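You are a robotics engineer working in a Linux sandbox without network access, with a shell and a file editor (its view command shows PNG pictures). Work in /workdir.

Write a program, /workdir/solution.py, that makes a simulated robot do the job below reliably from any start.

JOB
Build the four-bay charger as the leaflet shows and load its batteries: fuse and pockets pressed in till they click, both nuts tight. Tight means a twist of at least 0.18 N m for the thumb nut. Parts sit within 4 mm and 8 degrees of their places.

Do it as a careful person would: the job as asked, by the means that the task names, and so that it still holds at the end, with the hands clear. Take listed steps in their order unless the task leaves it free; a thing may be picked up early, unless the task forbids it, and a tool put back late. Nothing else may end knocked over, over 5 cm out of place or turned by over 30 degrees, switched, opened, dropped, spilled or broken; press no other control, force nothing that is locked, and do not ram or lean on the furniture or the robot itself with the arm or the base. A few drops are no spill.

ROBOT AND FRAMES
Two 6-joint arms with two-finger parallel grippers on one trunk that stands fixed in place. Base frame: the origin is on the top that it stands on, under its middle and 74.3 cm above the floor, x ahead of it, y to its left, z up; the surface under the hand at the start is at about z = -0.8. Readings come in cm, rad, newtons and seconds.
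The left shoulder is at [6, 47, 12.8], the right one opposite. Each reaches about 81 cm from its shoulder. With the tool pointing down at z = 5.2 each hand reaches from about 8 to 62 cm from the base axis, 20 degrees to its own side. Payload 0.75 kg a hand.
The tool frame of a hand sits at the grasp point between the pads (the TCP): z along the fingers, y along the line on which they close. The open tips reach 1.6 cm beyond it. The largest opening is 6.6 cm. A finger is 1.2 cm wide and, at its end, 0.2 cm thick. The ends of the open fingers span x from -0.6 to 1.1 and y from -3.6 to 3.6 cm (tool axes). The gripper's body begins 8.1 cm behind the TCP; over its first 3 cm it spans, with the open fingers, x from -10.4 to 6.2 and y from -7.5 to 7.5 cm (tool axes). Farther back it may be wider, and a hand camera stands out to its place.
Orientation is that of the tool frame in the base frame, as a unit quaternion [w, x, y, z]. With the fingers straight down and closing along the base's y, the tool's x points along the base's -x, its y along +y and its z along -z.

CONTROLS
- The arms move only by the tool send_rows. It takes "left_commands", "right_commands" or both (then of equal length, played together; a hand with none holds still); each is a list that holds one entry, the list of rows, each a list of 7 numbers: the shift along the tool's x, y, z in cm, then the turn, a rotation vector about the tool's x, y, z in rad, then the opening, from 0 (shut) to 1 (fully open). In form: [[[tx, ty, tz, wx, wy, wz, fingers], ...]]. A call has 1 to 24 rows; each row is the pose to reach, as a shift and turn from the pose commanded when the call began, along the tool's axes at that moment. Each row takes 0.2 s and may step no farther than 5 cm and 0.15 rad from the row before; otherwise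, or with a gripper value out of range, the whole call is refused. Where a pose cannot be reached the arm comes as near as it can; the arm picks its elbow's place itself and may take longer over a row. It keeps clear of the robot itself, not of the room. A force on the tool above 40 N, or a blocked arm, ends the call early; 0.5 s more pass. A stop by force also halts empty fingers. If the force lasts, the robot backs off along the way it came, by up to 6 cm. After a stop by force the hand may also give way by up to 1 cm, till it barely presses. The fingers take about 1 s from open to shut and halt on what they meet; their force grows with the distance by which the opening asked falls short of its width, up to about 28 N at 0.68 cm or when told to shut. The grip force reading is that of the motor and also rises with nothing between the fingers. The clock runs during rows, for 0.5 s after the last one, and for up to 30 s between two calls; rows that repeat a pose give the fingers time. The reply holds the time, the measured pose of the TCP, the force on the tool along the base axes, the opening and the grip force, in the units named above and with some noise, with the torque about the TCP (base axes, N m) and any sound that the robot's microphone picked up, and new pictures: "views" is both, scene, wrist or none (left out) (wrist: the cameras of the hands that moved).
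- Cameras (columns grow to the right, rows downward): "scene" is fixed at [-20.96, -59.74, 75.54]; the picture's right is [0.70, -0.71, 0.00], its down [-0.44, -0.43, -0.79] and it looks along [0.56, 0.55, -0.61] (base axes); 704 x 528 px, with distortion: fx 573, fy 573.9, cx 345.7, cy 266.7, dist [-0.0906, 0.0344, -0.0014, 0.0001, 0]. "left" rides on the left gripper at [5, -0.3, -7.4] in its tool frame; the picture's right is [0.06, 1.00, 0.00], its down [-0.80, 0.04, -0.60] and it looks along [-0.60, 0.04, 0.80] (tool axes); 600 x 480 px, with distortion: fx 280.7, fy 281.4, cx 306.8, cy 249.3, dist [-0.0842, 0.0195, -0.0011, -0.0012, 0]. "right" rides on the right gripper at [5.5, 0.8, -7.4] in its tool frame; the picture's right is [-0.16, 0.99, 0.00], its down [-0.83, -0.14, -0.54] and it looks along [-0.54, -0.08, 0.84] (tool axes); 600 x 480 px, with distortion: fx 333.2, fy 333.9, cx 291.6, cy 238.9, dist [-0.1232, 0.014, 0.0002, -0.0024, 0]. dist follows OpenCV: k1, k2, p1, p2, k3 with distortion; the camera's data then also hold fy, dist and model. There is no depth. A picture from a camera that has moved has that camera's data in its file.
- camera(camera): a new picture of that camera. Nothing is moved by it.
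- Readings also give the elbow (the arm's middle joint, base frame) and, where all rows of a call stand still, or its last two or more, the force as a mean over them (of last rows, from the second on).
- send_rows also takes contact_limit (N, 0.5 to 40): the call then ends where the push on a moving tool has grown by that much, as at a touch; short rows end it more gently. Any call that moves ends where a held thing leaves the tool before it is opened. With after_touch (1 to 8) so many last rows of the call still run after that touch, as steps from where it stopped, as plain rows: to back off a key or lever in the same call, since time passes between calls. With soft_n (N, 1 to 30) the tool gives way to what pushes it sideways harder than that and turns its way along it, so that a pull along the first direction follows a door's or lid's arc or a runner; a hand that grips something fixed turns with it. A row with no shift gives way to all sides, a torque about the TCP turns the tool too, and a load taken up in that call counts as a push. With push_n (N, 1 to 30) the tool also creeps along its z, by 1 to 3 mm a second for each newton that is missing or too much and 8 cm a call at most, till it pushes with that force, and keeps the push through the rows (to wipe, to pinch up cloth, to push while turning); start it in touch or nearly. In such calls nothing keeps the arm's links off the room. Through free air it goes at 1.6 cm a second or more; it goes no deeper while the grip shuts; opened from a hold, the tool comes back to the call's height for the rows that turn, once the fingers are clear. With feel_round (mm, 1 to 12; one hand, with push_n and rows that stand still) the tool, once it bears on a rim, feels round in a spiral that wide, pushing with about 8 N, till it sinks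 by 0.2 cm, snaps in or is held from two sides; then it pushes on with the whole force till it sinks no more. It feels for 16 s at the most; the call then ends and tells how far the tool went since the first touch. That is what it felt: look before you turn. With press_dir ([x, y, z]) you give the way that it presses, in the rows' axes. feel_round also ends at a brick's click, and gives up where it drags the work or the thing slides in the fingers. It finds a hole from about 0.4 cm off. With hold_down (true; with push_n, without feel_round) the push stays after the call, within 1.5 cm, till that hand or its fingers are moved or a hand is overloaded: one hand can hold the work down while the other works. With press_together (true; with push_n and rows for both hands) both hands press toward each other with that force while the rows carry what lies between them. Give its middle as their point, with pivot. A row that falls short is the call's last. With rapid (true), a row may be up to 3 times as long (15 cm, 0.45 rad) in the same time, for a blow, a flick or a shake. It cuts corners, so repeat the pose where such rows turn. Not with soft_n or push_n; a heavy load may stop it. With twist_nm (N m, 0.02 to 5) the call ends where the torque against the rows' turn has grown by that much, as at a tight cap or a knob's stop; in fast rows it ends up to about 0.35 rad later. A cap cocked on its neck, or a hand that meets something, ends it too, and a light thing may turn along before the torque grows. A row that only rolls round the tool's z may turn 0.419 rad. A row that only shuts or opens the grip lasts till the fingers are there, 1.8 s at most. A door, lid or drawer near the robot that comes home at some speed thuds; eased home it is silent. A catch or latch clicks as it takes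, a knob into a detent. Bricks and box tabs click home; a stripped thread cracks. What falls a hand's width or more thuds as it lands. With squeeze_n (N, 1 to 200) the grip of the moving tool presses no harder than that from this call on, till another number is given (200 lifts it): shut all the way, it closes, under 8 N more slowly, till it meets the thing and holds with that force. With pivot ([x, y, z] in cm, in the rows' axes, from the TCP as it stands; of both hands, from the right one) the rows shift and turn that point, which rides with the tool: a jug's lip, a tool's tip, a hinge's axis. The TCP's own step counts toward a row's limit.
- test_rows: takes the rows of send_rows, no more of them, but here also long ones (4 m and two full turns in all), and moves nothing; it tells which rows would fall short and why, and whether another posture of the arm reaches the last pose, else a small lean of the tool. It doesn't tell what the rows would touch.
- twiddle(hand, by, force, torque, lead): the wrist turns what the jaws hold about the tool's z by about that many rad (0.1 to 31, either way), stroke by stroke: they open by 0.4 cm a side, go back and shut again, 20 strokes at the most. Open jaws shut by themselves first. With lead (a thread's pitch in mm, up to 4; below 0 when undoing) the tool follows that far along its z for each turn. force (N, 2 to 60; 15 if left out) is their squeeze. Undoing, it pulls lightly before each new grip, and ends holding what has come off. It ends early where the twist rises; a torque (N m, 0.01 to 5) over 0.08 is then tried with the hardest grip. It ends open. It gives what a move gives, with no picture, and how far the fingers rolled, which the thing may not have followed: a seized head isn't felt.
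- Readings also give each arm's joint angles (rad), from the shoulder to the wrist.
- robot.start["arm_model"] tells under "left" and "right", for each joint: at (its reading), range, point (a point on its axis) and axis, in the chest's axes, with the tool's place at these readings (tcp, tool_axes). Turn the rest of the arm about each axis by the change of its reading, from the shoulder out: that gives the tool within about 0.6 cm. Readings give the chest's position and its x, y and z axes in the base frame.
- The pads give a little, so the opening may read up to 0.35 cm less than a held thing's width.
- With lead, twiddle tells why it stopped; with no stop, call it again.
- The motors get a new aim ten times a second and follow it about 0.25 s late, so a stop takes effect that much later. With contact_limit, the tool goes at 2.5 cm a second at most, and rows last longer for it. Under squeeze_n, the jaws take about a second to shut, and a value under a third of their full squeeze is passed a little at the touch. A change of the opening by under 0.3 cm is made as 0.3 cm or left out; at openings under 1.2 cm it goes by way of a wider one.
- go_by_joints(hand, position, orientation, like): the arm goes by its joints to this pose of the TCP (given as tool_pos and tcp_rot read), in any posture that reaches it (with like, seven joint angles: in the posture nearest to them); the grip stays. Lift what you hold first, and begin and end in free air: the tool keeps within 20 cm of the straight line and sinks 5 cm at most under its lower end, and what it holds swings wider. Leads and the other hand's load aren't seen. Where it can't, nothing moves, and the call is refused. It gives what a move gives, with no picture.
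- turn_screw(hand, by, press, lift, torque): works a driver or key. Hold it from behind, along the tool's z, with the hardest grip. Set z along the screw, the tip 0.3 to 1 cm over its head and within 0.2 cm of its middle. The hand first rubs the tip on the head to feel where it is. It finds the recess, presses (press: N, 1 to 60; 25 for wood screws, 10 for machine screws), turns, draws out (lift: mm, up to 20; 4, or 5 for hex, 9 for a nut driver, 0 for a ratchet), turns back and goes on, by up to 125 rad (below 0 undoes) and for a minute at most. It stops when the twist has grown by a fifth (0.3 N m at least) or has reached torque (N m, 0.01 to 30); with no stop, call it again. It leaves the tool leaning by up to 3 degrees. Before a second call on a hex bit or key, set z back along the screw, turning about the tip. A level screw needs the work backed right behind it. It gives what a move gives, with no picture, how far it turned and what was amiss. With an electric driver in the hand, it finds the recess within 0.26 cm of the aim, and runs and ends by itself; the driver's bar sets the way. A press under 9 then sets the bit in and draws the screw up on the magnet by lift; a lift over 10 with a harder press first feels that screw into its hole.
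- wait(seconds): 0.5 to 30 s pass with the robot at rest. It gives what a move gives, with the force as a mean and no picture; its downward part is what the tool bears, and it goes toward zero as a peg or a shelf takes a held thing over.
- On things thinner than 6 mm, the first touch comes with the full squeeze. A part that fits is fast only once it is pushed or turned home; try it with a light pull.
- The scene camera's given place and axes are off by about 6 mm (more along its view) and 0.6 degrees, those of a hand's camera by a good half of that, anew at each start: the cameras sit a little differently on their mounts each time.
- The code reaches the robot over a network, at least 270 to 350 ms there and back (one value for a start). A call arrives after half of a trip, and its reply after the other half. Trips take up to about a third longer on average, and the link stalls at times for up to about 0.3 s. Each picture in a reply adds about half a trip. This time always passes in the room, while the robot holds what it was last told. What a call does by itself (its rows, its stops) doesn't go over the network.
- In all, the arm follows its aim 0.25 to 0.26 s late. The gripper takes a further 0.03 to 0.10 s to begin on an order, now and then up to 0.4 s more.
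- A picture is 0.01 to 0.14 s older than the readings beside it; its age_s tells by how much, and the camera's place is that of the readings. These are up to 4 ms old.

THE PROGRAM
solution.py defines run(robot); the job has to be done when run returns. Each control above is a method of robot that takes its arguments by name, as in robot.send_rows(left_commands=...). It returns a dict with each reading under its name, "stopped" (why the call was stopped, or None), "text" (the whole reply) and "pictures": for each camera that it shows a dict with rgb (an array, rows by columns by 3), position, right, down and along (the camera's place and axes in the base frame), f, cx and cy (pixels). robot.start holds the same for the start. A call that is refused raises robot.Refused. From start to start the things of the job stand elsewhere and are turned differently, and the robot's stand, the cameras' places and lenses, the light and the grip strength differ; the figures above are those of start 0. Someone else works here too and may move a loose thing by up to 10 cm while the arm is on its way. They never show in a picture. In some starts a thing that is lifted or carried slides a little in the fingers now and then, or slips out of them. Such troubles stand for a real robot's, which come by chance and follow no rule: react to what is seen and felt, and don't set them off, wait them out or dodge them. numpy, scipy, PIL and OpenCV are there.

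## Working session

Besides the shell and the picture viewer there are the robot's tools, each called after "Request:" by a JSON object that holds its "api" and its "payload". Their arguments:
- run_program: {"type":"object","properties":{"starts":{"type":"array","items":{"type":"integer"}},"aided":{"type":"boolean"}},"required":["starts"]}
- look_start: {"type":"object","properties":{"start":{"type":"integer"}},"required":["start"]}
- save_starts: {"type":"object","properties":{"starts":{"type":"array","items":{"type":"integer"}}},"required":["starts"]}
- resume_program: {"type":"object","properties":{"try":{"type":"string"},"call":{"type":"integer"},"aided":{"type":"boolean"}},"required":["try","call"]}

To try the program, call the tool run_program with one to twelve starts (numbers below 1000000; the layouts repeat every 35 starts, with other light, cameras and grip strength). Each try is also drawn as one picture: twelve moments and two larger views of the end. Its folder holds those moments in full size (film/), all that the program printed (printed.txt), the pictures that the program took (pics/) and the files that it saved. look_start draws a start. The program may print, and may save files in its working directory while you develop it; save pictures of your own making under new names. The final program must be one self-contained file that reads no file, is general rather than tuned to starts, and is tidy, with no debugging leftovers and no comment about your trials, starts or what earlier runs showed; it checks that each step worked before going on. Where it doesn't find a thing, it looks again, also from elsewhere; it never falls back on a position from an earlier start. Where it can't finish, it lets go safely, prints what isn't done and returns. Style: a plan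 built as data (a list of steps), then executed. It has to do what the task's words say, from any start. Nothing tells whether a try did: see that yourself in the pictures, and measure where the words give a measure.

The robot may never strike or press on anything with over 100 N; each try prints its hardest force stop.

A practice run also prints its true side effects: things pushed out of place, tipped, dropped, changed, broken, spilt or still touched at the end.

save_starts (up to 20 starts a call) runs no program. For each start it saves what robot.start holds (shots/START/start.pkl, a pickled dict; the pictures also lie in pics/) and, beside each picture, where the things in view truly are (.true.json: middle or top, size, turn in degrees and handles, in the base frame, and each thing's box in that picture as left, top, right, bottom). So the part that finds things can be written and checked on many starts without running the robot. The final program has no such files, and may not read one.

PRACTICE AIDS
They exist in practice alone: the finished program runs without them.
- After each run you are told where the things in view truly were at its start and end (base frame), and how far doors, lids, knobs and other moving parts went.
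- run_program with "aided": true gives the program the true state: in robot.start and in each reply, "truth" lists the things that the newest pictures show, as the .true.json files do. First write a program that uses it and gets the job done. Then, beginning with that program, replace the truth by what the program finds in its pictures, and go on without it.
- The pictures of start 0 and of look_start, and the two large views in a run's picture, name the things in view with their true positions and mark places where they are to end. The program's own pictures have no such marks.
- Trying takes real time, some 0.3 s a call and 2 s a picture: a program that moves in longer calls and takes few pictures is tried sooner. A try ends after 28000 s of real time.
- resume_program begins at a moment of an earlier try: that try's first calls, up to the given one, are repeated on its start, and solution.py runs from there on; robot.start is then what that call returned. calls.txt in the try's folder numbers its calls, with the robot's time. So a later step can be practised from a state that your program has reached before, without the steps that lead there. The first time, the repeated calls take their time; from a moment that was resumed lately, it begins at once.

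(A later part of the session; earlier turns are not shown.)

```bash
cd /workdir && cat src/a_geometry.py src/b_models.py
```

```text
"""Builds the four-bay charger and loads its batteries.

The hand cameras find the parts by fitting solid models to their pictures.  One
Kalman filter holds the parts' poses and the errors of both arms.  Each step of
PLAN fetches a part, passes it from hand to hand where it has to be turned over
or is out of reach, sets it into its seat and checks that it sits there.
"""
import functools
import itertools
import math
from dataclasses import dataclass, field

import cv2
import numpy as np
from scipy import ndimage
from scipy.sparse.csgraph import dijkstra
from scipy.spatial import ConvexHull
from scipy.spatial.transform import Rotation

# --------------------------------------------------------------------------
# Poses (4 x 4 matrices; lengths in cm, angles in rad)
# --------------------------------------------------------------------------

DEG, QUARTER = math.pi / 180, math.pi / 2
X, Y, Z = np.eye(3)


def rot(vector):
    return cv2.Rodrigues(np.asarray(vector, float))[0]


def rotvec(matrix):
    axis = np.array([matrix[2, 1] - matrix[1, 2], matrix[0, 2] - matrix[2, 0],
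                     matrix[1, 0] - matrix[0, 1]]) / 2
    sine = math.sqrt(axis @ axis)
    cosine = (matrix[0, 0] + matrix[1, 1] + matrix[2, 2] - 1) / 2
    if sine > 1e-4:
        return axis * (math.atan2(sine, cosine) / sine)
    return axis if cosine > 0 else Rotation.from_matrix(matrix[:3, :3]).as_rotvec()


def pose(place=(0, 0, 0), turn=None):
    matrix = np.eye(4)
    matrix[:3, 3] = place
    if turn is not None:
        matrix[:3, :3] = turn
    return matrix


def turned(vector):
    return pose(turn=rot(vector))


def inverse(matrix):
    back = matrix[:3, :3].T
    return pose(-back @ matrix[:3, 3], back)


def nudge(twist):
    """The pose made of a shift and a rotation vector."""
    return pose(twist[:3], rot(twist[3:6]))


def between(first, second):
    """The shift and rotation vector that lead from one pose to another, in the first one's axes."""
    step = inverse(first) @ second
    return np.concatenate([step[:3, 3], rotvec(step)])


def shifted(matrix, shift):
    return pose(shift) @ matrix


def carry(matrix, points):
    return np.asarray(points) @ matrix[:3, :3].T + matrix[:3, 3]


def norm(vector):
    return np.sqrt(np.sum(np.square(vector), axis=-1))


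def unit(vector):
    return vector / np.maximum(norm(vector), 1e-12)[..., None]


def angle(first, second):
    return math.acos(np.clip(unit(first) @ unit(second), -1, 1))


# --------------------------------------------------------------------------
# Solid models
# --------------------------------------------------------------------------

class Solid:
    """A convex piece of one colour."""

    def __init__(self, corners, colour, outlined=True):
        self.corners = np.asarray(corners, float)
        self.colour = colour
        self.outlined = outlined

    def moved(self, matrix):
        return Solid(carry(matrix, self.corners), self.colour, self.outlined)

    def faces_and_edges(self):
        hull = ConvexHull(self.corners)
        same = np.abs(hull.equations[:, None] - hull.equations[None]).max(2) < 1e-6
        firsts, face = np.unique(same.argmax(1), return_inverse=True)
        edges = [(*np.delete(hull.simplices[i], k), face[i], face[j])
                 for i, around in enumerate(hull.neighbors)
                 for k, j in enumerate(around) if face[i] < face[j]]
        return hull.equations[firsts], np.array(edges)


class Model:
    """A set of solids, made ready for casting rays, outlining and measuring distances."""

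    def __init__(self, solids):
        self.solids = solids
        shapes = [solid.faces_and_edges() for solid in solids]
        self.planes = [planes for planes, _ in shapes]
        self.corners = np.concatenate([solid.corners for solid in solids])
        self.colours = np.array([solid.colour for solid in solids], float)
        self.low, self.high = self.corners.min(0), self.corners.max(0)
        self.middle = (self.low + self.high) / 2
        self.radius = norm(self.corners - self.middle).max()
        self.lows = np.array([solid.corners.min(0) for solid in solids])
        self.highs = np.array([solid.corners.max(0) for solid in solids])
        self.middles, self.radii = (self.lows + self.highs) / 2, norm(self.highs - self.lows) / 2
        ends, sides, first = [np.zeros((0, 2), int)], [np.zeros((0, 2, 4))], 0
        for solid, (planes, edges) in zip(solids, shapes):
            if solid.outlined:
                ends.append(edges[:, :2] + first)
                sides.append(planes[edges[:, 2:]])
            first += len(solid.corners)
        self.edge_ends, self.edge_sides = np.concatenate(ends), np.concatenate(sides)
        self.sharp = (self.edge_sides[:, 0, :3] * self.edge_sides[:, 1, :3]).sum(1) < 0.6
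        counts = np.array([len(planes) for planes in self.planes])
        self.batches = []
        for members in (np.flatnonzero(counts <= 8), np.flatnonzero(counts > 8)):
            if len(members):
                padded = [np.resize(self.planes[i], (counts[members].max(), 4)) for i in members]
                self.batches.append((members, np.array(padded)))

    def cast(self, eye, rays):
        """For unit rays from one point: which hit, how far off, on what colour and normal."""
        hits = []
        for members, planes in self.batches:
            toward = self.middles[members] - eye
            along = rays @ toward.T
            ray, solid = np.nonzero(along ** 2 > norm(toward) ** 2 - self.radii[members] ** 2)
            slope = np.einsum("nfk,nk->nf", planes[solid, :, :3], rays[ray]) + 1e-12
            crossing = -(planes[..., :3] @ eye + planes[..., 3])[solid] / slope
            entering = np.where(slope < 0, crossing, -np.inf)
            face, enters = entering.argmax(1), entering.max(1)
            hit = (enters < np.where(slope > 0, crossing, np.inf).min(1)) & (enters > 0)
            index = members[solid[hit]]
            hits.append((ray[hit], enters[hit] - 1e-6 * index, self.colours[index],
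                         planes[solid[hit], face[hit], :3]))
        ray, far, colour, normal = (np.concatenate(column) for column in zip(*hits))
        order = np.lexsort((far, ray))
        nearest = order[np.diff(ray[order], prepend=-1) > 0]
        return ray[nearest], far[nearest], colour[nearest], normal[nearest]


def block(xs, ys, zs, colour, outlined=True):
    return Solid(list(itertools.product(xs, ys, zs)), colour, outlined)


def box(x, y, length, width, zs, colour, outlined=True):
    return block((x - length / 2, x + length / 2), (y - width / 2, y + width / 2), zs, colour, outlined)


def cone(x, y, rings, colour, outlined=True, sides=20):
    """A round solid through rings given as (diameter, height)."""
    turns = np.arange(sides) * 2 * math.pi / sides
    return Solid([(x + d / 2 * math.cos(a), y + d / 2 * math.sin(a), z) for d, z in rings for a in turns],
                 colour, outlined)


def rod(x, y, diameter, zs, colour, outlined=True):
    return cone(x, y, [(diameter, z) for z in zs], colour, outlined)


def loft(rings, colour, rounding=0.0):
    """A solid through rectangles given as (length, width, height), with rounded corners."""
    turns = np.linspace(0, math.pi / 2, 3 if rounding else 1)
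    return Solid([(a * (length / 2 + rounding * (math.cos(t) - 1)), b * (width / 2 + rounding * (math.sin(t) - 1)), z)
                  for length, width, z in rings for a in (-1, 1) for b in (-1, 1) for t in turns], colour)


def frame(x, y, length, width, wall, zs, colour):
    """Four walls round an opening of the given length and width."""
    return [piece for side in (-1, 1) for piece in (
        box(x + side * (length + wall) / 2, y, wall, width + 2 * wall, zs, colour),
        box(x, y + side * (width + wall) / 2, length + 2 * wall, wall, zs, colour))]


def ring(x, y, bore, diameter, zs, colour, sides=16):
    step = 2 * math.pi / sides
    return [Solid([(x + d / 2 * math.cos(a), y + d / 2 * math.sin(a), z)
                   for d in (bore, diameter) for a in (k * step, (k + 1) * step) for z in zs], colour)
            for k in range(sides)]


TABLE, METAL, BLACK, SLATE, GREY = (165, 165, 165), (190, 190, 182), (52, 54, 52), (79, 86, 92), (88, 90, 96)
GREEN, IVORY, ORANGE, BLUE, STEEL = (55, 95, 55), (185, 180, 155), (218, 126, 50), (68, 96, 147), (222, 218, 210)
TEAL, YELLOW, WHITE, LABEL = (60, 150, 145), (188, 168, 75), (205, 200, 196), (175, 175, 165)

PLATE, RACK_FLOOR, COVER_TOP, POCKET_FOOT, POCKET_FLOOR = 0.4, 0.6, 5.3, 0.8, 1.0
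CARD_SEATS = [(-6.0 + 3.2 * k, -3.5) for k in range(4)]
FUSE_SEAT, SUPPLY_SEAT, FAN_SEAT, CAPACITOR_SEAT = (6.8, -3.5), (-2.8, 3.7), (4.0, 3.7), (6.9, 4.0)
STUDS = [(-8.8, 0.0), (8.8, 0.0)]
POSTS = list(itertools.product((-9.6, 9.6), (-6.6, 6.6)))
BAYS = list(itertools.product((-4.1, 4.1), (4.7, -4.7)))
SLOTS = (-1.5, -0.5, 0.5, 1.5)
NUT_SCALLOPS = 16


def chassis_solids():
    solids = [box(0, 0, 21, 15, (0, PLATE), METAL)]
    for seat in CARD_SEATS:
        solids += frame(*seat, 0.85, 4.74, 0.2, (PLATE, PLATE + 0.97), BLACK)
    solids += frame(*FUSE_SEAT, 0.42, 2.26, 0.35, (PLATE, PLATE + 1.17), BLACK)
    solids.append(box(*FUSE_SEAT, 0.5, 2.3, (PLATE, PLATE + 0.02), BLACK, False))
    solids += frame(*SUPPLY_SEAT, 8.56, 4.16, 0.2, (PLATE, PLATE + 0.76), BLACK)
    solids += frame(*FAN_SEAT, 1.35, 4.15, 0.2, (PLATE, PLATE + 0.96), BLACK)
    solids += ring(*CAPACITOR_SEAT, 2.18, 2.69, (PLATE, PLATE + 0.89), BLACK)
    for stud in STUDS:
        solids += [rod(*stud, 1.0, (PLATE, 5.4), METAL), cone(*stud, [(0.48, 5.4), (0.48, 7.1), (0.3, 7.4)], METAL)]
    return solids + [box(*post, 1.0, 1.0, (PLATE, PLATE + 0.68), METAL) for post in POSTS]


def chassis_bulk():
    """Boxes as (x, y, length, width, bottom, top)."""
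    return ([(0, 0, 21, 15, 0, PLATE), (*FUSE_SEAT, 1.15, 3.0, 0, 1.6), (*SUPPLY_SEAT, 9.0, 4.6, 0, 1.2),
             (*FAN_SEAT, 1.8, 4.6, 0, 1.4), (*CAPACITOR_SEAT, 2.6, 2.6, 0, 1.3)]
            + [(*seat, 1.25, 5.15, 0, 1.4) for seat in CARD_SEATS] + [(*post, 1, 1, 0, 1.6) for post in POSTS]
            + [(*stud, side, side, 0, top) for stud in STUDS for side, top in ((0.9, 5.4), (0.5, 7.4))])


def cover_solids():
    top = (COVER_TOP - 0.03, COVER_TOP)
    solids = frame(0, 0, 20.4, 14.4, 0.3, (0, COVER_TOP), SLATE)
    solids += [block((-10.5, 10.5), ys, top, SLATE) for ys in ((-7.5, -5.63), (-3.77, 3.77), (5.63, 7.5))]
    solids += [block(xs, (-7.5, 7.5), top, SLATE) for xs in ((-10.5, -7.15), (-1.05, 1.05), (7.15, 10.5))]
    solids += [rod(*stud, 0.84, (COVER_TOP - 0.02, COVER_TOP + 0.005), BLACK) for stud in STUDS]
    return solids + [loft([(7.82, 1.23, COVER_TOP), (7.82, 1.23, 7.54), (7.5, 0.9, 7.7)], BLACK),
                     box(0, 0, 20.4, 14.4, (0, 0.01), SLATE, False)]


def card_solids():
    return [box(0, 0, 0.7, 4.6, (0, 1.15), IVORY), box(0, 0, 0.16, 4.6, (1.15, 4.0), GREEN),
            box(0, 0, 0.8, 2.2, (2.07, 3.8), BLACK)]


def supply_solids():
    holes = [box(0.7 * i, 0.8 * j - 1.2, 0.34, 0.34, (3.3, 3.405), GREY) for i in range(-5, 6) for j in range(4)]
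    return [box(0, 0, 8.4, 4.0, (0, 3.4), STEEL), box(0, 0, 4.0, 4.01, (1.1, 2.6), YELLOW)] + holes


def fan_solids():
    return [box(0, 0, 1.2, 4.0, (0, 4.0), BLACK)]


def capacitor_solids():
    return [rod(0, 0, 2.0, (0, 3.44), BLUE), rod(0, 0, 1.55, (3.0, 3.5), WHITE)]


def fuse_solids():
    return [box(0, 0, 0.36, 2.2, (0, 1.18), METAL), box(0, 0, 0.84, 2.9, (1.18, 3.38), ORANGE)]


def nut_solids():
    return [rod(0, 0, 2.33, (0.35, 1.6), WHITE), rod(0, 0, 1.5, (0, 0.35), WHITE, False),
            rod(0, 0, 0.63, (-0.005, 1.605), BLACK)]


def pocket_solids():
    return ([loft([(5.62, 1.34, 0), (6.02, 1.74, 0.2), (6.02, 1.74, 0.82)], BLACK),
             box(0, 0, 6.74, 2.27, (0.82, POCKET_FLOOR), BLACK, False)]
            + frame(0, 0, 6.12, 1.65, 0.31, (0.82, 3.43), BLACK))


def pack_solids():
    return [loft([(5.9, 1.46, 0), (5.9, 1.46, 7.15), (5.4, 0.96, 7.4)], BLACK, 0.44),
            loft([(5.95, 1.5, 6.46), (5.95, 1.5, 6.95)], TEAL, 0.44),
            block((-2.06, 2.06), (-0.74, 0), (1.8, 6.2), LABEL)]


def rack_solids(length, width, pitch, slot, wall, height, slots=4):
    return [box(0, 0, length, width, (0, RACK_FLOOR), GREY)] + [
        piece for k in range(slots)
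        for piece in frame(pitch * (k - (slots - 1) / 2), 0, *slot, wall, (RACK_FLOOR, height), GREY)]


class Kind:
    """A sort of thing: its looks, the boxes that bound it, and the turns that leave it the same."""

    def __init__(self, name, solids, bulk=None, twins=2, mass=0.02, stock=None):
        self.name, self.model, self.mass = name, Model(solids), mass
        self.look = Model(solids + stock) if stock else self.model
        extent = self.model.high - self.model.low
        x, y, length, width, bottom, top = np.array(bulk or [(0, 0, *extent[:2], 0, extent[2])], float).T
        self.middles = np.stack([x, y, (bottom + top) / 2], 1)
        self.halves = np.stack([length, width, top - bottom], 1) / 2
        self.round = twins > 4
        self.twins = [turned(Z * 2 * math.pi * k / twins) for k in range(twins)]
        steps = [np.linspace(-1, 1, int(min(side / 0.8, 7)) + 2) for side in extent]
        grid = np.array(list(itertools.product(*steps)))
        self.shell = self.model.middle + grid[np.abs(grid).max(1) == 1] * extent / 2


CHASSIS = Kind("chassis", chassis_solids(), chassis_bulk(), twins=1)
COVER = Kind("cover", cover_solids(), [(0, 0, 21, 15, 0, COVER_TOP), (0, 0, 7.8, 1.2, 0, 7.7)], mass=0.2)
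CARD = Kind("card", card_solids(), [(0, 0, 0.7, 4.6, 0, 1.2), (0, 0, 0.4, 4.6, 0, 4), (0, 0, 0.8, 2.2, 0, 3.8)])
SUPPLY = Kind("power supply", supply_solids(), mass=0.1)
FAN = Kind("fan", fan_solids())
CAPACITOR = Kind("capacitor", capacitor_solids(), twins=12)
FUSE = Kind("fuse", fuse_solids(), [(0, 0, 0.4, 2.2, 0, 1.2), (0, 0, 0.9, 2.9, 1.2, 3.4)])
NUT = Kind("nut", nut_solids(), twins=12)
POCKET = Kind("pocket", pocket_solids())
PACK = Kind("pack", pack_solids(), twins=1, mass=0.08)
CARD_RACK = Kind("card rack", rack_solids(13.6, 6.32, 3.6, (0.7, 4.6), 0.45, 1.6))
PACK_RACK = Kind("pack rack", rack_solids(17.43, 7.69, 4.6, (1.72, 6.16), 0.35, 2.2), stock=[
    solid.moved(pose((4.6 * slot, 0, RACK_FLOOR), rot(QUARTER * Z))) for slot in SLOTS for solid in pack_solids()[:2]])
HOLDER = Kind("fuse holder", rack_solids(2.4, 3.9, 0, (0.5, 2.3), 0.4, 1.6, slots=1))

FULL_OPENING = 6.6
FINGER_TIP = 1.65
FINGER_OUTLINE = [(-0.21, 0, FINGER_TIP), (0.78, 0, FINGER_TIP), (-0.21, 0.16, FINGER_TIP), (0.78, 0.16, FINGER_TIP),
                  (3.0, 0.6, -5), (-2.6, 0.67, -5), (2.2, 3.1, -5), (-2.6, 3.1, -5), (-2.6, 0.8, -8), (-2.6, 3, -8)]
FINGERS = {side: Model([Solid(np.array(FINGER_OUTLINE) * (1, side, 1), BLACK, False)]) for side in (-1, 1)}


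def finger_balls():
    """Balls (x, y, z, radius) that fill the finger on the tool's +y side when the grip is shut."""
    balls = []
    for back in (0.1, 0.5, 1.0, 1.7, 2.6, 3.7, 5.1, 6.7, 8.4):
        radius = min(0.08 + 0.175 * back, 1.25)
        first, last = max(-0.21 - 0.36 * back, -2.4), min(0.78 + 0.29 * back, 2.9)
        balls += [(x, 0.1 * back + radius, FINGER_TIP - back, radius)
                  for x in np.linspace(first + 0.7 * radius, last - 0.7 * radius, 3)]
    return np.array(balls)


FINGER_BALLS = finger_balls()
PALM_BALLS = np.array([(0, y, -8.7, 2.2) for y in (-5.7, -2.9, 0, 2.9, 5.7)]
                      + [(-1.5, 0, -11.2, 3.3), (-5.5, 0, -11.5, 2.6), (-8.2, -1, -11.9, 2.8), (-8.2, 1, -11.9, 2.8),
                         (3.3, 0, -9.0, 1.8)])
# The robot's own feet as boxes (x, y, length, width, bottom, top): about a shoulder, and about the trunk.
ARM_FOOT = [(-5.0, 0, 31, 21, -1, 1.0), (0, 0, 14, 14, 0, 9), (0, 0, 10, 10, 0, 15), (-12, 0, 14, 11, 0, 6)]
TRUNK = [(0, 0, 10, 7, -1, 4), (0, 0, 7, 10, -1, 4), (-1, 0, 8, 7, 0, 13), (-8, 0, 14, 6, 0, 30), (-20, 0, 26, 14, 0, 90)]
```

```bash
cd /workdir && cat src/c_vision.py src/d_chain.py src/e_belief.py
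```

```text
# --------------------------------------------------------------------------
# Fitting a model to a picture
# --------------------------------------------------------------------------

@dataclass
class Body:
    """A model at a pose and a size."""
    model: Model
    pose: np.ndarray
    size: float = 1.0

    def seen_from(self, viewpoint):
        return Body(self.model, inverse(viewpoint) @ self.pose, self.size)

    def changed(self, step):
        return Body(self.model, self.pose @ nudge(step), self.size + step[6])

    def points(self, local):
        return carry(self.pose, np.asarray(local) * self.size)

    @property
    def middle(self):
        return self.points(self.model.middle)

    @property
    def radius(self):
        return self.model.radius * self.size


class Picture:
    """One camera picture with its lens."""

    def __init__(self, data):
        self.raw = np.ascontiguousarray(data["rgb"], np.uint8)
        self.focal = np.array([data["f"], data.get("fy", data["f"])], float)
        self.centre = np.array([data["cx"], data["cy"]], float) - PIXEL_OFFSET
        self.lens = np.array(data.get("dist", np.zeros(5)), float)
        self.extent = np.array(self.raw.shape[1::-1])
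        left, _, right = np.linalg.svd(np.array([data["right"], data["down"], data["along"]], float).T)
        self.read_pose = pose(data["position"], left @ right)
        self.up = self.read_pose[2, :3]

    def project(self, points):
        depth = np.maximum(points[..., 2], 1e-3)
        x, y = points[..., 0] / depth, points[..., 1] / depth
        k1, k2, p1, p2, k3 = self.lens
        r2 = np.minimum(x * x + y * y, 3.0)
        radial = 1 + r2 * (k1 + r2 * (k2 + r2 * k3)) + 2 * (p1 * np.clip(y, -2, 2) + p2 * np.clip(x, -2, 2))
        return np.stack([x * radial + p2 * r2, y * radial + p1 * r2], -1) * self.focal + self.centre

    def slopes(self, points):
        """How the points' pixels move with the points: n x 2 x 3."""
        moved = self.project(points[:, None] + 1e-3 * np.eye(3)) - self.project(points)[:, None]
        return moved.transpose(0, 2, 1) * 1e3

    def rays(self, pixels):
        pixels = np.asarray(pixels, float)
        rays = np.concatenate([(pixels - self.centre) / self.focal, np.ones_like(pixels[..., :1])], -1)
        for _ in range(12):
            rays[..., :2] += (pixels - self.project(rays)) / self.focal
        return unit(rays)

    def holds(self, pixels, margin=3):
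        return ((pixels >= margin) & (pixels <= self.extent - 1 - margin)).all(-1)

    def colours(self, pixels, blur=0.7):
        flat = np.asarray(pixels, np.float32).reshape(-1, 2)
        grid = np.resize(flat, (len(flat) // 256 + 1, 256, 2))
        found = cv2.remap(smoothed(self, blur), grid, None, cv2.INTER_LINEAR, borderMode=cv2.BORDER_REPLICATE)
        return found.reshape(-1, 3)[:len(flat)].reshape(*np.shape(pixels)[:-1], 3)


def smoothed(picture, blur):
    return cv2.GaussianBlur(picture.raw.astype(np.float32), (0, 0), blur)


PIXEL_OFFSET = 0.0


def cast(bodies, rays, up=Z):
    """Distance, colour, normal and body number of what unit rays from the origin meet first."""
    far, owner = np.full(len(rays), 1e3), np.full(len(rays), -1)
    colour, normal = np.tile(np.array(TABLE, float), (len(rays), 1)), np.zeros((len(rays), 3))
    for number, body in enumerate(bodies):
        middle, axes = body.middle, body.pose[:3, :3]
        beyond = middle @ middle - body.radius ** 2
        near = np.flatnonzero(rays @ middle > math.sqrt(beyond)) if beyond > 0 else np.arange(len(rays))
        if len(near):
            ray, hit_far, hit_colour, hit_normal = body.model.cast(
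                -body.pose[:3, 3] @ axes / body.size, rays[near] @ axes)
            first = hit_far * body.size < far[near[ray]]
            ray = near[ray[first]]
            far[ray], normal[ray], owner[ray] = hit_far[first] * body.size, hit_normal[first] @ axes.T, number
            colour[ray] = hit_colour[first] * (0.68 + 0.32 * np.maximum(normal[ray] @ up, 0))[:, None]
    return far, colour, normal, owner


def contrast(first, second):
    """The step from one colour to another, much the same in any light."""
    return (second - first) / ((first + second).mean(-1, keepdims=True) / 2 + 25) / math.sqrt(3)


class Outline:
    """Points on those edges of a body that a picture should show."""

    def __init__(self, picture, body, others, most=500):
        model, axes = body.model, body.pose[:3, :3]
        eye = -body.pose[:3, 3] @ axes / body.size
        facing = model.edge_sides[..., :3] @ eye + model.edge_sides[..., 3] > 0
        edges = np.flatnonzero(np.where(model.sharp, facing.any(1), facing.sum(1) == 1))
        ends = body.points(model.corners[model.edge_ends[edges]])
        lengths = norm(unit(ends[:, 0]) - unit(ends[:, 1])) * picture.focal[0]
        marks = np.arange(0.5, lengths.sum(), max(1.5, lengths.sum() / (12 * most)))
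        which = np.searchsorted(np.cumsum(lengths), marks)
        share = (np.cumsum(lengths)[which] - marks) / lengths[which]
        course = ends[which, 1] - ends[which, 0]
        self.edge, self.share, self.course = edges[which], share, unit(course)
        self.point = ends[which, 0] + share[:, None] * course
        self.pixel = picture.project(self.point)
        shown = np.flatnonzero(picture.holds(self.pixel) & (self.point[:, 2] > 1))
        self.keep(shown[::len(shown) // (2 * most) + 1])
        self.slope = picture.slopes(self.point)
        along = unit(np.einsum("nij,nj->ni", self.slope, self.course))
        self.across = along[:, ::-1] * (1, -1)
        self.judge(body, others, picture.up)
        local = (self.point - body.pose[:3, 3]) @ axes
        shift = self.slope @ axes
        self.motion = np.concatenate([shift, np.cross(local[:, None], shift),
                                      shift @ local[:, :, None] / body.size], 2)
        self.pull = np.einsum("ni,nij->nj", self.across, self.motion)

    def __len__(self):
        return len(self.point)

    def keep(self, chosen):
        for name, values in vars(self).items():
            setattr(self, name, values[chosen])

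    def judge(self, body, others, up):
        """Drops hidden points and seams, and notes the colour step to expect at the rest."""
        aside = np.zeros_like(self.point)
        aside[:, :2] = np.linalg.solve(self.slope[:, :, :2], self.across[:, :, None])[..., 0]
        probes = self.point + np.array([-2.5, -0.1, 0.1, 2.5])[:, None, None] * aside
        far, colour, normal, owner = (found.reshape(4, len(self), *found.shape[1:])
                                      for found in cast([body, *others], unit(probes).reshape(-1, 3), up))
        distance = norm(self.point)
        step = contrast(colour[1], colour[2])
        self.clear = norm(step) > 0.45
        self.step = np.where(self.clear[:, None], unit(step), unit(np.ones(3)))
        self.usual = np.where(self.clear, 0.25 * np.minimum(norm(step), 1), 0.08)
        shown = (far[1:3].min(0) > distance - 0.12) & (owner[1:3] == 0).any(0)
        shown &= ~((owner > 0) & (far < distance - 1.0)).any(0)
        folded = ((normal[1] * normal[2]).sum(1) < 0.7) | (np.abs(far[1] - far[2]) > 0.3)
        beside = np.stack([contrast(colour[0], colour[1]), contrast(colour[2], colour[3])])
        rival = np.where(self.clear, (beside * self.step).sum(2), norm(beside)).max(0) > 0.4
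        self.keep(shown & ~rival & (self.clear | folded | (norm(step) > 0.2)))

    def strength(self, steps):
        """How much colour steps (points x any x 3) look like the expected edges, from 0 to 1."""
        size = np.einsum("nmk,nk->nm", steps, self.step.astype(steps.dtype))
        size = np.where(self.clear[:, None], np.maximum(size, 0), size) ** 2
        return size / (size + self.usual[:, None] ** 2)

    @property
    def worth(self):
        return np.where(self.clear, 1.0, 0.4)

    def peaks(self, picture, reach):
        """Offsets and strengths of the picture's edges along each point's normal."""
        offsets = np.arange(-reach - 1.5, reach + 1.6, 0.5)
        line = picture.colours(self.pixel[:, None] + offsets[:, None] * self.across[:, None])
        rise = np.abs(np.einsum("nmk,nk->nm", line[:, 4:] - line[:, :-4], self.step))
        before, here, after = rise[:, :-2], rise[:, 1:-1], rise[:, 2:]
        top = (here > before) & (here >= after)
        fine = 0.25 * (after - before) / np.maximum(2 * here - before - after, 1e-6)
        strength = self.strength(contrast(line[:, :-6], line[:, 6:]))
        return offsets[3:-3] + np.where(top, fine, 0), np.where(top, strength, 0)


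@dataclass
class Fit:
    """A fitted body, what the picture tells of its pose and size, and how well it matches."""
    body: Body
    information: np.ndarray
    gradient: np.ndarray
    match: float
    points: int
    strain: float

    def told(self, guess, slack):
        """Information and gradient at the guess, if the fit itself may be off by `slack`."""
        change = np.append(between(guess.pose, self.body.pose), self.body.size - guess.size)
        weaken = np.linalg.inv(np.eye(7) + self.information @ slack)
        return weaken @ self.information, weaken @ (self.gradient + self.information @ change)


def square_root(covariance):
    values, vectors = np.linalg.eigh(covariance)
    return vectors * np.sqrt(np.maximum(values, 1e-12))


def search(picture, outline, root, start):
    """Looks over the whole uncertainty for the change that lays the outline on the picture's edges."""
    outline.keep(slice(None, None, len(outline) // 160 + 1))
    motion = outline.motion @ root
    values, vectors = np.linalg.eigh((outline.pull @ root).T @ (outline.pull @ root) / len(outline))
    spread = np.sqrt(np.maximum(values, 1e-9))
    blur = min(2.0 ** round(math.log2(max(spread[-1] / 3, 1))), 4.0)
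    random = np.random.default_rng(0)
    count = int(np.clip(25 * np.prod(np.maximum(1.6 * spread / blur, 1)), 100, 2500))
    tries = start + (random.normal(size=(count, 7)) * np.where(spread > 0.4 * blur, 1.3, 0)) @ vectors.T
    tries[0] = start
    for blur in [b for b in (4.0, 2.0, 1.0) if b <= blur for _ in range(2)]:
        pixels = (outline.pixel[:, None] + (motion @ tries.T).transpose(0, 2, 1)
                  - (motion @ start)[:, None]).astype(np.float32)
        aside = (1.2 * blur * outline.across[:, None]).astype(np.float32)
        steps = contrast(picture.colours(pixels - aside, blur), picture.colours(pixels + aside, blur))
        score = outline.worth @ outline.strength(steps / 2) / outline.worth.sum() - 0.004 * norm(tries) ** 2
        best = tries[np.argsort(-score)[:10]]
        scatter = np.where(spread > 0.2 * blur, np.minimum(0.6 * blur / spread, 0.6), 0)
        tries = np.concatenate([best, np.repeat(best, 20, 0) + (random.normal(size=(200, 7)) * scatter) @ vectors.T])
    return best[0]


def fit(picture, guess, covariance, others=(), most=500):
    """Fits a body (in the camera's frame) to the picture, given the uncertainty of its pose and size."""
    root, change = square_root(covariance), np.zeros(7)
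    outline = Outline(picture, guess, others, most)
    if len(outline) >= 8 and np.mean(norm(outline.pull @ root)) > 1.2:
        change = search(picture, outline, root, change)
        outline = None
    for widths in ((2.5, 2.5, 1.8, 1.8, 1.2), (1.5, 1.2, 1.0, 1.0), (1.0, 0.8, 0.8)):
        start, body = change, guess.changed(root @ change)
        outline = outline or Outline(picture, body, others, most)
        if len(outline) < 8:
            return Fit(guess, np.zeros((7, 7)), np.zeros(7), 0.0, 0, 0.0)
        offsets, strengths = outline.peaks(picture, 2 * widths[0] + 1)
        pull, rows = outline.pull @ root, np.arange(len(outline))
        trust = outline.worth / (0.35 + 0.1 * np.bincount(outline.edge)[outline.edge])
        for width in widths:
            support = strengths * np.exp(-0.5 * ((offsets - (pull @ (change - start))[:, None]) / width) ** 2)
            best = support.argmax(1)
            offset, weight = offsets[rows, best], support[rows, best] * trust / width ** 2
            change = start + np.linalg.solve((pull.T * weight) @ pull + np.eye(7), pull.T @ (weight * offset) - start)
        last, outline = outline, None
    miss = offset - pull @ (change - start)
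    match = last.worth @ (strengths[rows, best] * np.exp(-0.5 * (miss / 1.2) ** 2)) / last.worth.sum()
    return Fit(guess.changed(root @ change), (last.pull.T * weight) @ last.pull, last.pull.T @ (weight * miss),
               float(match), len(last), float(norm(change)))


# --------------------------------------------------------------------------
# Arm kinematics
# --------------------------------------------------------------------------

def spins(axis, angles):
    """Rotation matrices about a coordinate axis, one for each angle."""
    first, second = (axis + 1) % 3, (axis + 2) % 3
    matrices = np.zeros((*np.shape(angles), 3, 3))
    matrices[..., axis, axis] = 1
    matrices[..., first, first] = matrices[..., second, second] = np.cos(angles)
    matrices[..., second, first] = np.sin(angles)
    matrices[..., first, second] = -np.sin(angles)
    return matrices


class Chain:
    """One arm: waist, shoulder, elbow, forearm roll, wrist bend and wrist roll.  Works on batches."""

    MOVING = [0, 1, 3, 4, 5, 6]

    def __init__(self, description, chest):
        points, axes, at, limits = (np.array(description[key])[self.MOVING]
                                    for key in ("point", "axis", "at", "range"))
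        upper, fore, hand = points[2] - points[1], points[4] - points[2], description["tcp"] - points[4]
        self.shoulder = points[1] + chest
        self.upper, self.fore, self.hand = norm(upper), norm(fore), norm(hand)
        self.signs = np.sign([axes[0] @ Z, 1, 1, axes[3] @ fore, 1, axes[5] @ hand])
        self.crook = math.atan2(np.cross(Z, upper) @ axes[1], upper[2]) - at[1]
        self.low, self.high = limits[:, 0] + 0.03, limits[:, 1] - 0.03
        self.low[2], self.low[4] = self.crook + 0.2, 0.25

    def links(self, q):
        """Elbow, wrist, axes of the forearm, axes after its roll, and the tool's pose."""
        waist = spins(2, q[..., 0])
        elbow = self.shoulder + self.upper * (waist @ spins(1, q[..., 1] + self.crook))[..., 2]
        fore = waist @ spins(1, q[..., 1] + q[..., 2])
        wrist = elbow + self.fore * fore[..., 2]
        rolled = fore @ spins(2, q[..., 3])
        tool = np.zeros((*q.shape[:-1], 4, 4))
        tool[..., :3, :3] = rolled @ spins(1, q[..., 4]) @ spins(2, q[..., 5])
        tool[..., :3, 3], tool[..., 3, 3] = wrist + self.hand * tool[..., :3, 2], 1
        return elbow, wrist, fore, rolled, tool

    def tool(self, q):
        return self.links(q)[-1]

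    def solve(self, tool):
        """Joint angles for tool poses; out of reach, the arm is stretched."""
        wrist = tool[..., :3, 3] - self.hand * tool[..., :3, 2] - self.shoulder
        bend = np.arccos(np.clip((norm(wrist) ** 2 - self.upper ** 2 - self.fore ** 2)
                                 / (2 * self.upper * self.fore), -1, 1))
        waist = np.arctan2(wrist[..., 1], wrist[..., 0])
        lean = (np.arctan2(norm(wrist[..., :2]), wrist[..., 2])
                - np.arctan2(self.fore * np.sin(bend), self.upper + self.fore * np.cos(bend)))
        rest = np.swapaxes(spins(2, waist) @ spins(1, lean + bend), -1, -2) @ tool[..., :3, :3]
        return np.stack([waist, lean - self.crook, bend + self.crook,
                         np.arctan2(rest[..., 1, 2], rest[..., 0, 2]), np.arccos(np.clip(rest[..., 2, 2], -1, 1)),
                         np.arctan2(rest[..., 2, 1], -rest[..., 2, 0])], -1)

    def room(self, q):
        """How far the joints are from their limits."""
        return np.minimum(q - self.low, self.high - q).min(-1)

    def axes(self, q):
        """A point on each joint's axis, the axes, and the tool's pose."""
        elbow, wrist, fore, rolled, tool = self.links(q)
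        return (np.array([self.shoulder, self.shoulder, elbow, wrist, wrist, wrist]),
                np.array([Z, fore[:, 1], fore[:, 1], fore[:, 2], rolled[:, 1], tool[:3, 2]]), tool)

    def jacobian(self, q):
        """The tool's shift and turn, in its own axes, for a turn of each joint."""
        points, axes, tool = self.axes(q)
        return np.hstack([np.cross(axes, tool[:3, 3] - points) @ tool[:3, :3], axes @ tool[:3, :3]]).T

    def torques(self, q, load):
        """Rough torques (N m) of the arm's weight and a load (kg) about the joints."""
        points, axes, tool = self.axes(q)
        masses = np.array([0.0, 0.8, 0.3, 0.4, 0.7, load])
        middles = np.array([points[0], 0.3 * points[1] + 0.7 * points[2], 0.65 * points[2] + 0.35 * points[3],
                            0.15 * points[2] + 0.85 * points[3], carry(tool, -9.5 * Z), tool[:3, 3]])
        levers = (np.cross(Z, middles[None] - points[:, None]) * axes[:, None]).sum(2)
        return np.triu(levers) @ masses * 0.0981


# --------------------------------------------------------------------------
# What is known of the arms and the parts: one Kalman filter over a tree of frames
# --------------------------------------------------------------------------

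def adjoint(matrix):
    """Takes a small shift and turn from a frame's own axes to those of its parent."""
    out = np.zeros((6, 6))
    out[:3, :3] = out[3:, 3:] = matrix[:3, :3]
    out[:3, 3:] = np.cross(matrix[:3, 3], matrix[:3, :3].T).T
    return out


def spread(shift, turn):
    """A covariance from the deviations of a shift (cm) and a turn (degrees)."""
    return np.diag(np.concatenate([np.ones(3) * shift, np.ones(3) * turn * DEG]) ** 2)


class Unknown:
    """A few numbers or a pose that the filter estimates."""

    def __init__(self, value, index):
        self.value, self.index = np.array(value, float), index

    def correct(self, step):
        self.value = self.value @ nudge(step) if self.value.ndim == 2 else self.value + step


class Belief:
    ROOM = 260

    def __init__(self):
        self.covariance = np.zeros((self.ROOM, self.ROOM))
        self.unknowns = []
        self.sizing = self.add([1.0], [[0.05 ** 2]])
        self.table = Frame(self, None, pose((0, 0, -0.6)), spread((0, 0, 0.7), (0.05, 0.05, 0)))

    @property
    def size(self):
        return float(self.sizing.value[0])

    def add(self, value, covariance):
        start = self.unknowns[-1].index.stop if self.unknowns else 0
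        self.unknowns.append(Unknown(value, slice(start, start + len(covariance))))
        self.forget(self.unknowns[-1], covariance)
        return self.unknowns[-1]

    def forget(self, unknown, covariance, kept=0.0):
        """Scales what is known of an unknown by `kept`, and adds fresh uncertainty."""
        self.covariance[unknown.index] *= kept
        self.covariance[:, unknown.index] *= kept
        self.covariance[unknown.index, unknown.index] += covariance

    def learn(self, jacobian, information, gradient):
        """Takes in a measurement given in information form."""
        cross = self.covariance @ jacobian.T
        gain = cross @ np.linalg.inv(np.eye(len(gradient)) + information @ jacobian @ cross)
        self.covariance -= gain @ information @ cross.T
        self.covariance = (self.covariance + self.covariance.T) / 2
        step = gain @ gradient
        for unknown in self.unknowns:
            unknown.correct(step[unknown.index])

    def relation(self, viewpoint, frame):
        """A frame's pose in another, and how it depends on the unknowns."""
        (first, first_jacobian), (second, second_jacobian) = viewpoint.locate(), frame.locate()
        relative = inverse(first) @ second
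        return relative, second_jacobian - adjoint(inverse(relative)) @ first_jacobian


class Frame:
    """A frame at an uncertain pose in its parent."""

    def __init__(self, belief, parent, local, covariance):
        self.belief, self.parent = belief, parent
        self.local = belief.add(local, covariance)

    @property
    def pose(self):
        return self.local.value if self.parent is None else self.parent.pose @ self.local.value

    def locate(self):
        above, jacobian = self.parent.locate() if self.parent else (np.eye(4), np.zeros((6, Belief.ROOM)))
        jacobian = adjoint(inverse(self.local.value)) @ jacobian
        jacobian[:, self.local.index] += np.eye(6)
        return above @ self.local.value, jacobian

    def attach(self, parent):
        """From now on the frame moves with another parent."""
        relative, jacobian = self.belief.relation(parent, self)
        covariance, index = self.belief.covariance, self.local.index
        rows = jacobian @ covariance
        covariance[index], covariance[:, index] = rows, rows.T
        covariance[index, index] = rows @ jacobian.T
        self.parent, self.local.value = parent, relative

    def loosen(self, covariance, about=None, kept=1.0):
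        """Adds uncertainty, given in the frame `about` (by default level axes at the frame's place)."""
        about = pose(self.pose[:3, 3]) if about is None else about
        mapping = adjoint(inverse(self.pose) @ about)
        self.belief.forget(self.local, mapping @ covariance @ mapping.T, kept)

    def put(self, parent, where, covariance):
        """Starts afresh from a pose in the base frame."""
        self.parent, self.local.value = parent, inverse(parent.pose) @ where
        self.loosen(covariance, kept=0.0)


class Joints:
    """The frame at the end of an arm's joints, whose readings are off and whose links sag."""

    OFFSETS = np.diag((np.array([1.5, 1.0, 1.5, 3.5, 1.5, 3.0]) * DEG) ** 2)
    SAGS = np.diag((np.array([0.0, 0.04, 0.3, 0.5, 0.7, 0.0]) * DEG) ** 2)

    def __init__(self, belief, chain):
        self.chain, self.read, self.load = chain, np.zeros(6), 0.0
        self.offset = belief.add(np.zeros(6), self.OFFSETS)
        self.sag = belief.add(np.array([0.0, 0.01, 0.2, 0.3, 0.2, 0.0]) * DEG, self.SAGS)
        self.torques = np.zeros(6)

    def set(self, read, load):
        self.read, self.load, self.torques = read, load, self.chain.torques(read, load)

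    def true_for(self, read, load):
        return read + self.offset.value + self.sag.value * self.chain.torques(read, load)

    @property
    def true(self):
        return self.read + self.offset.value + self.sag.value * self.torques

    def reading_for(self, true):
        return true - self.offset.value - self.sag.value * self.chain.torques(true - self.offset.value, self.load)

    @property
    def pose(self):
        return self.chain.tool(self.true)

    def locate(self):
        jacobian, columns = np.zeros((6, Belief.ROOM)), self.chain.jacobian(self.true)
        jacobian[:, self.offset.index], jacobian[:, self.sag.index] = columns, columns * self.torques
        return self.pose, jacobian
```

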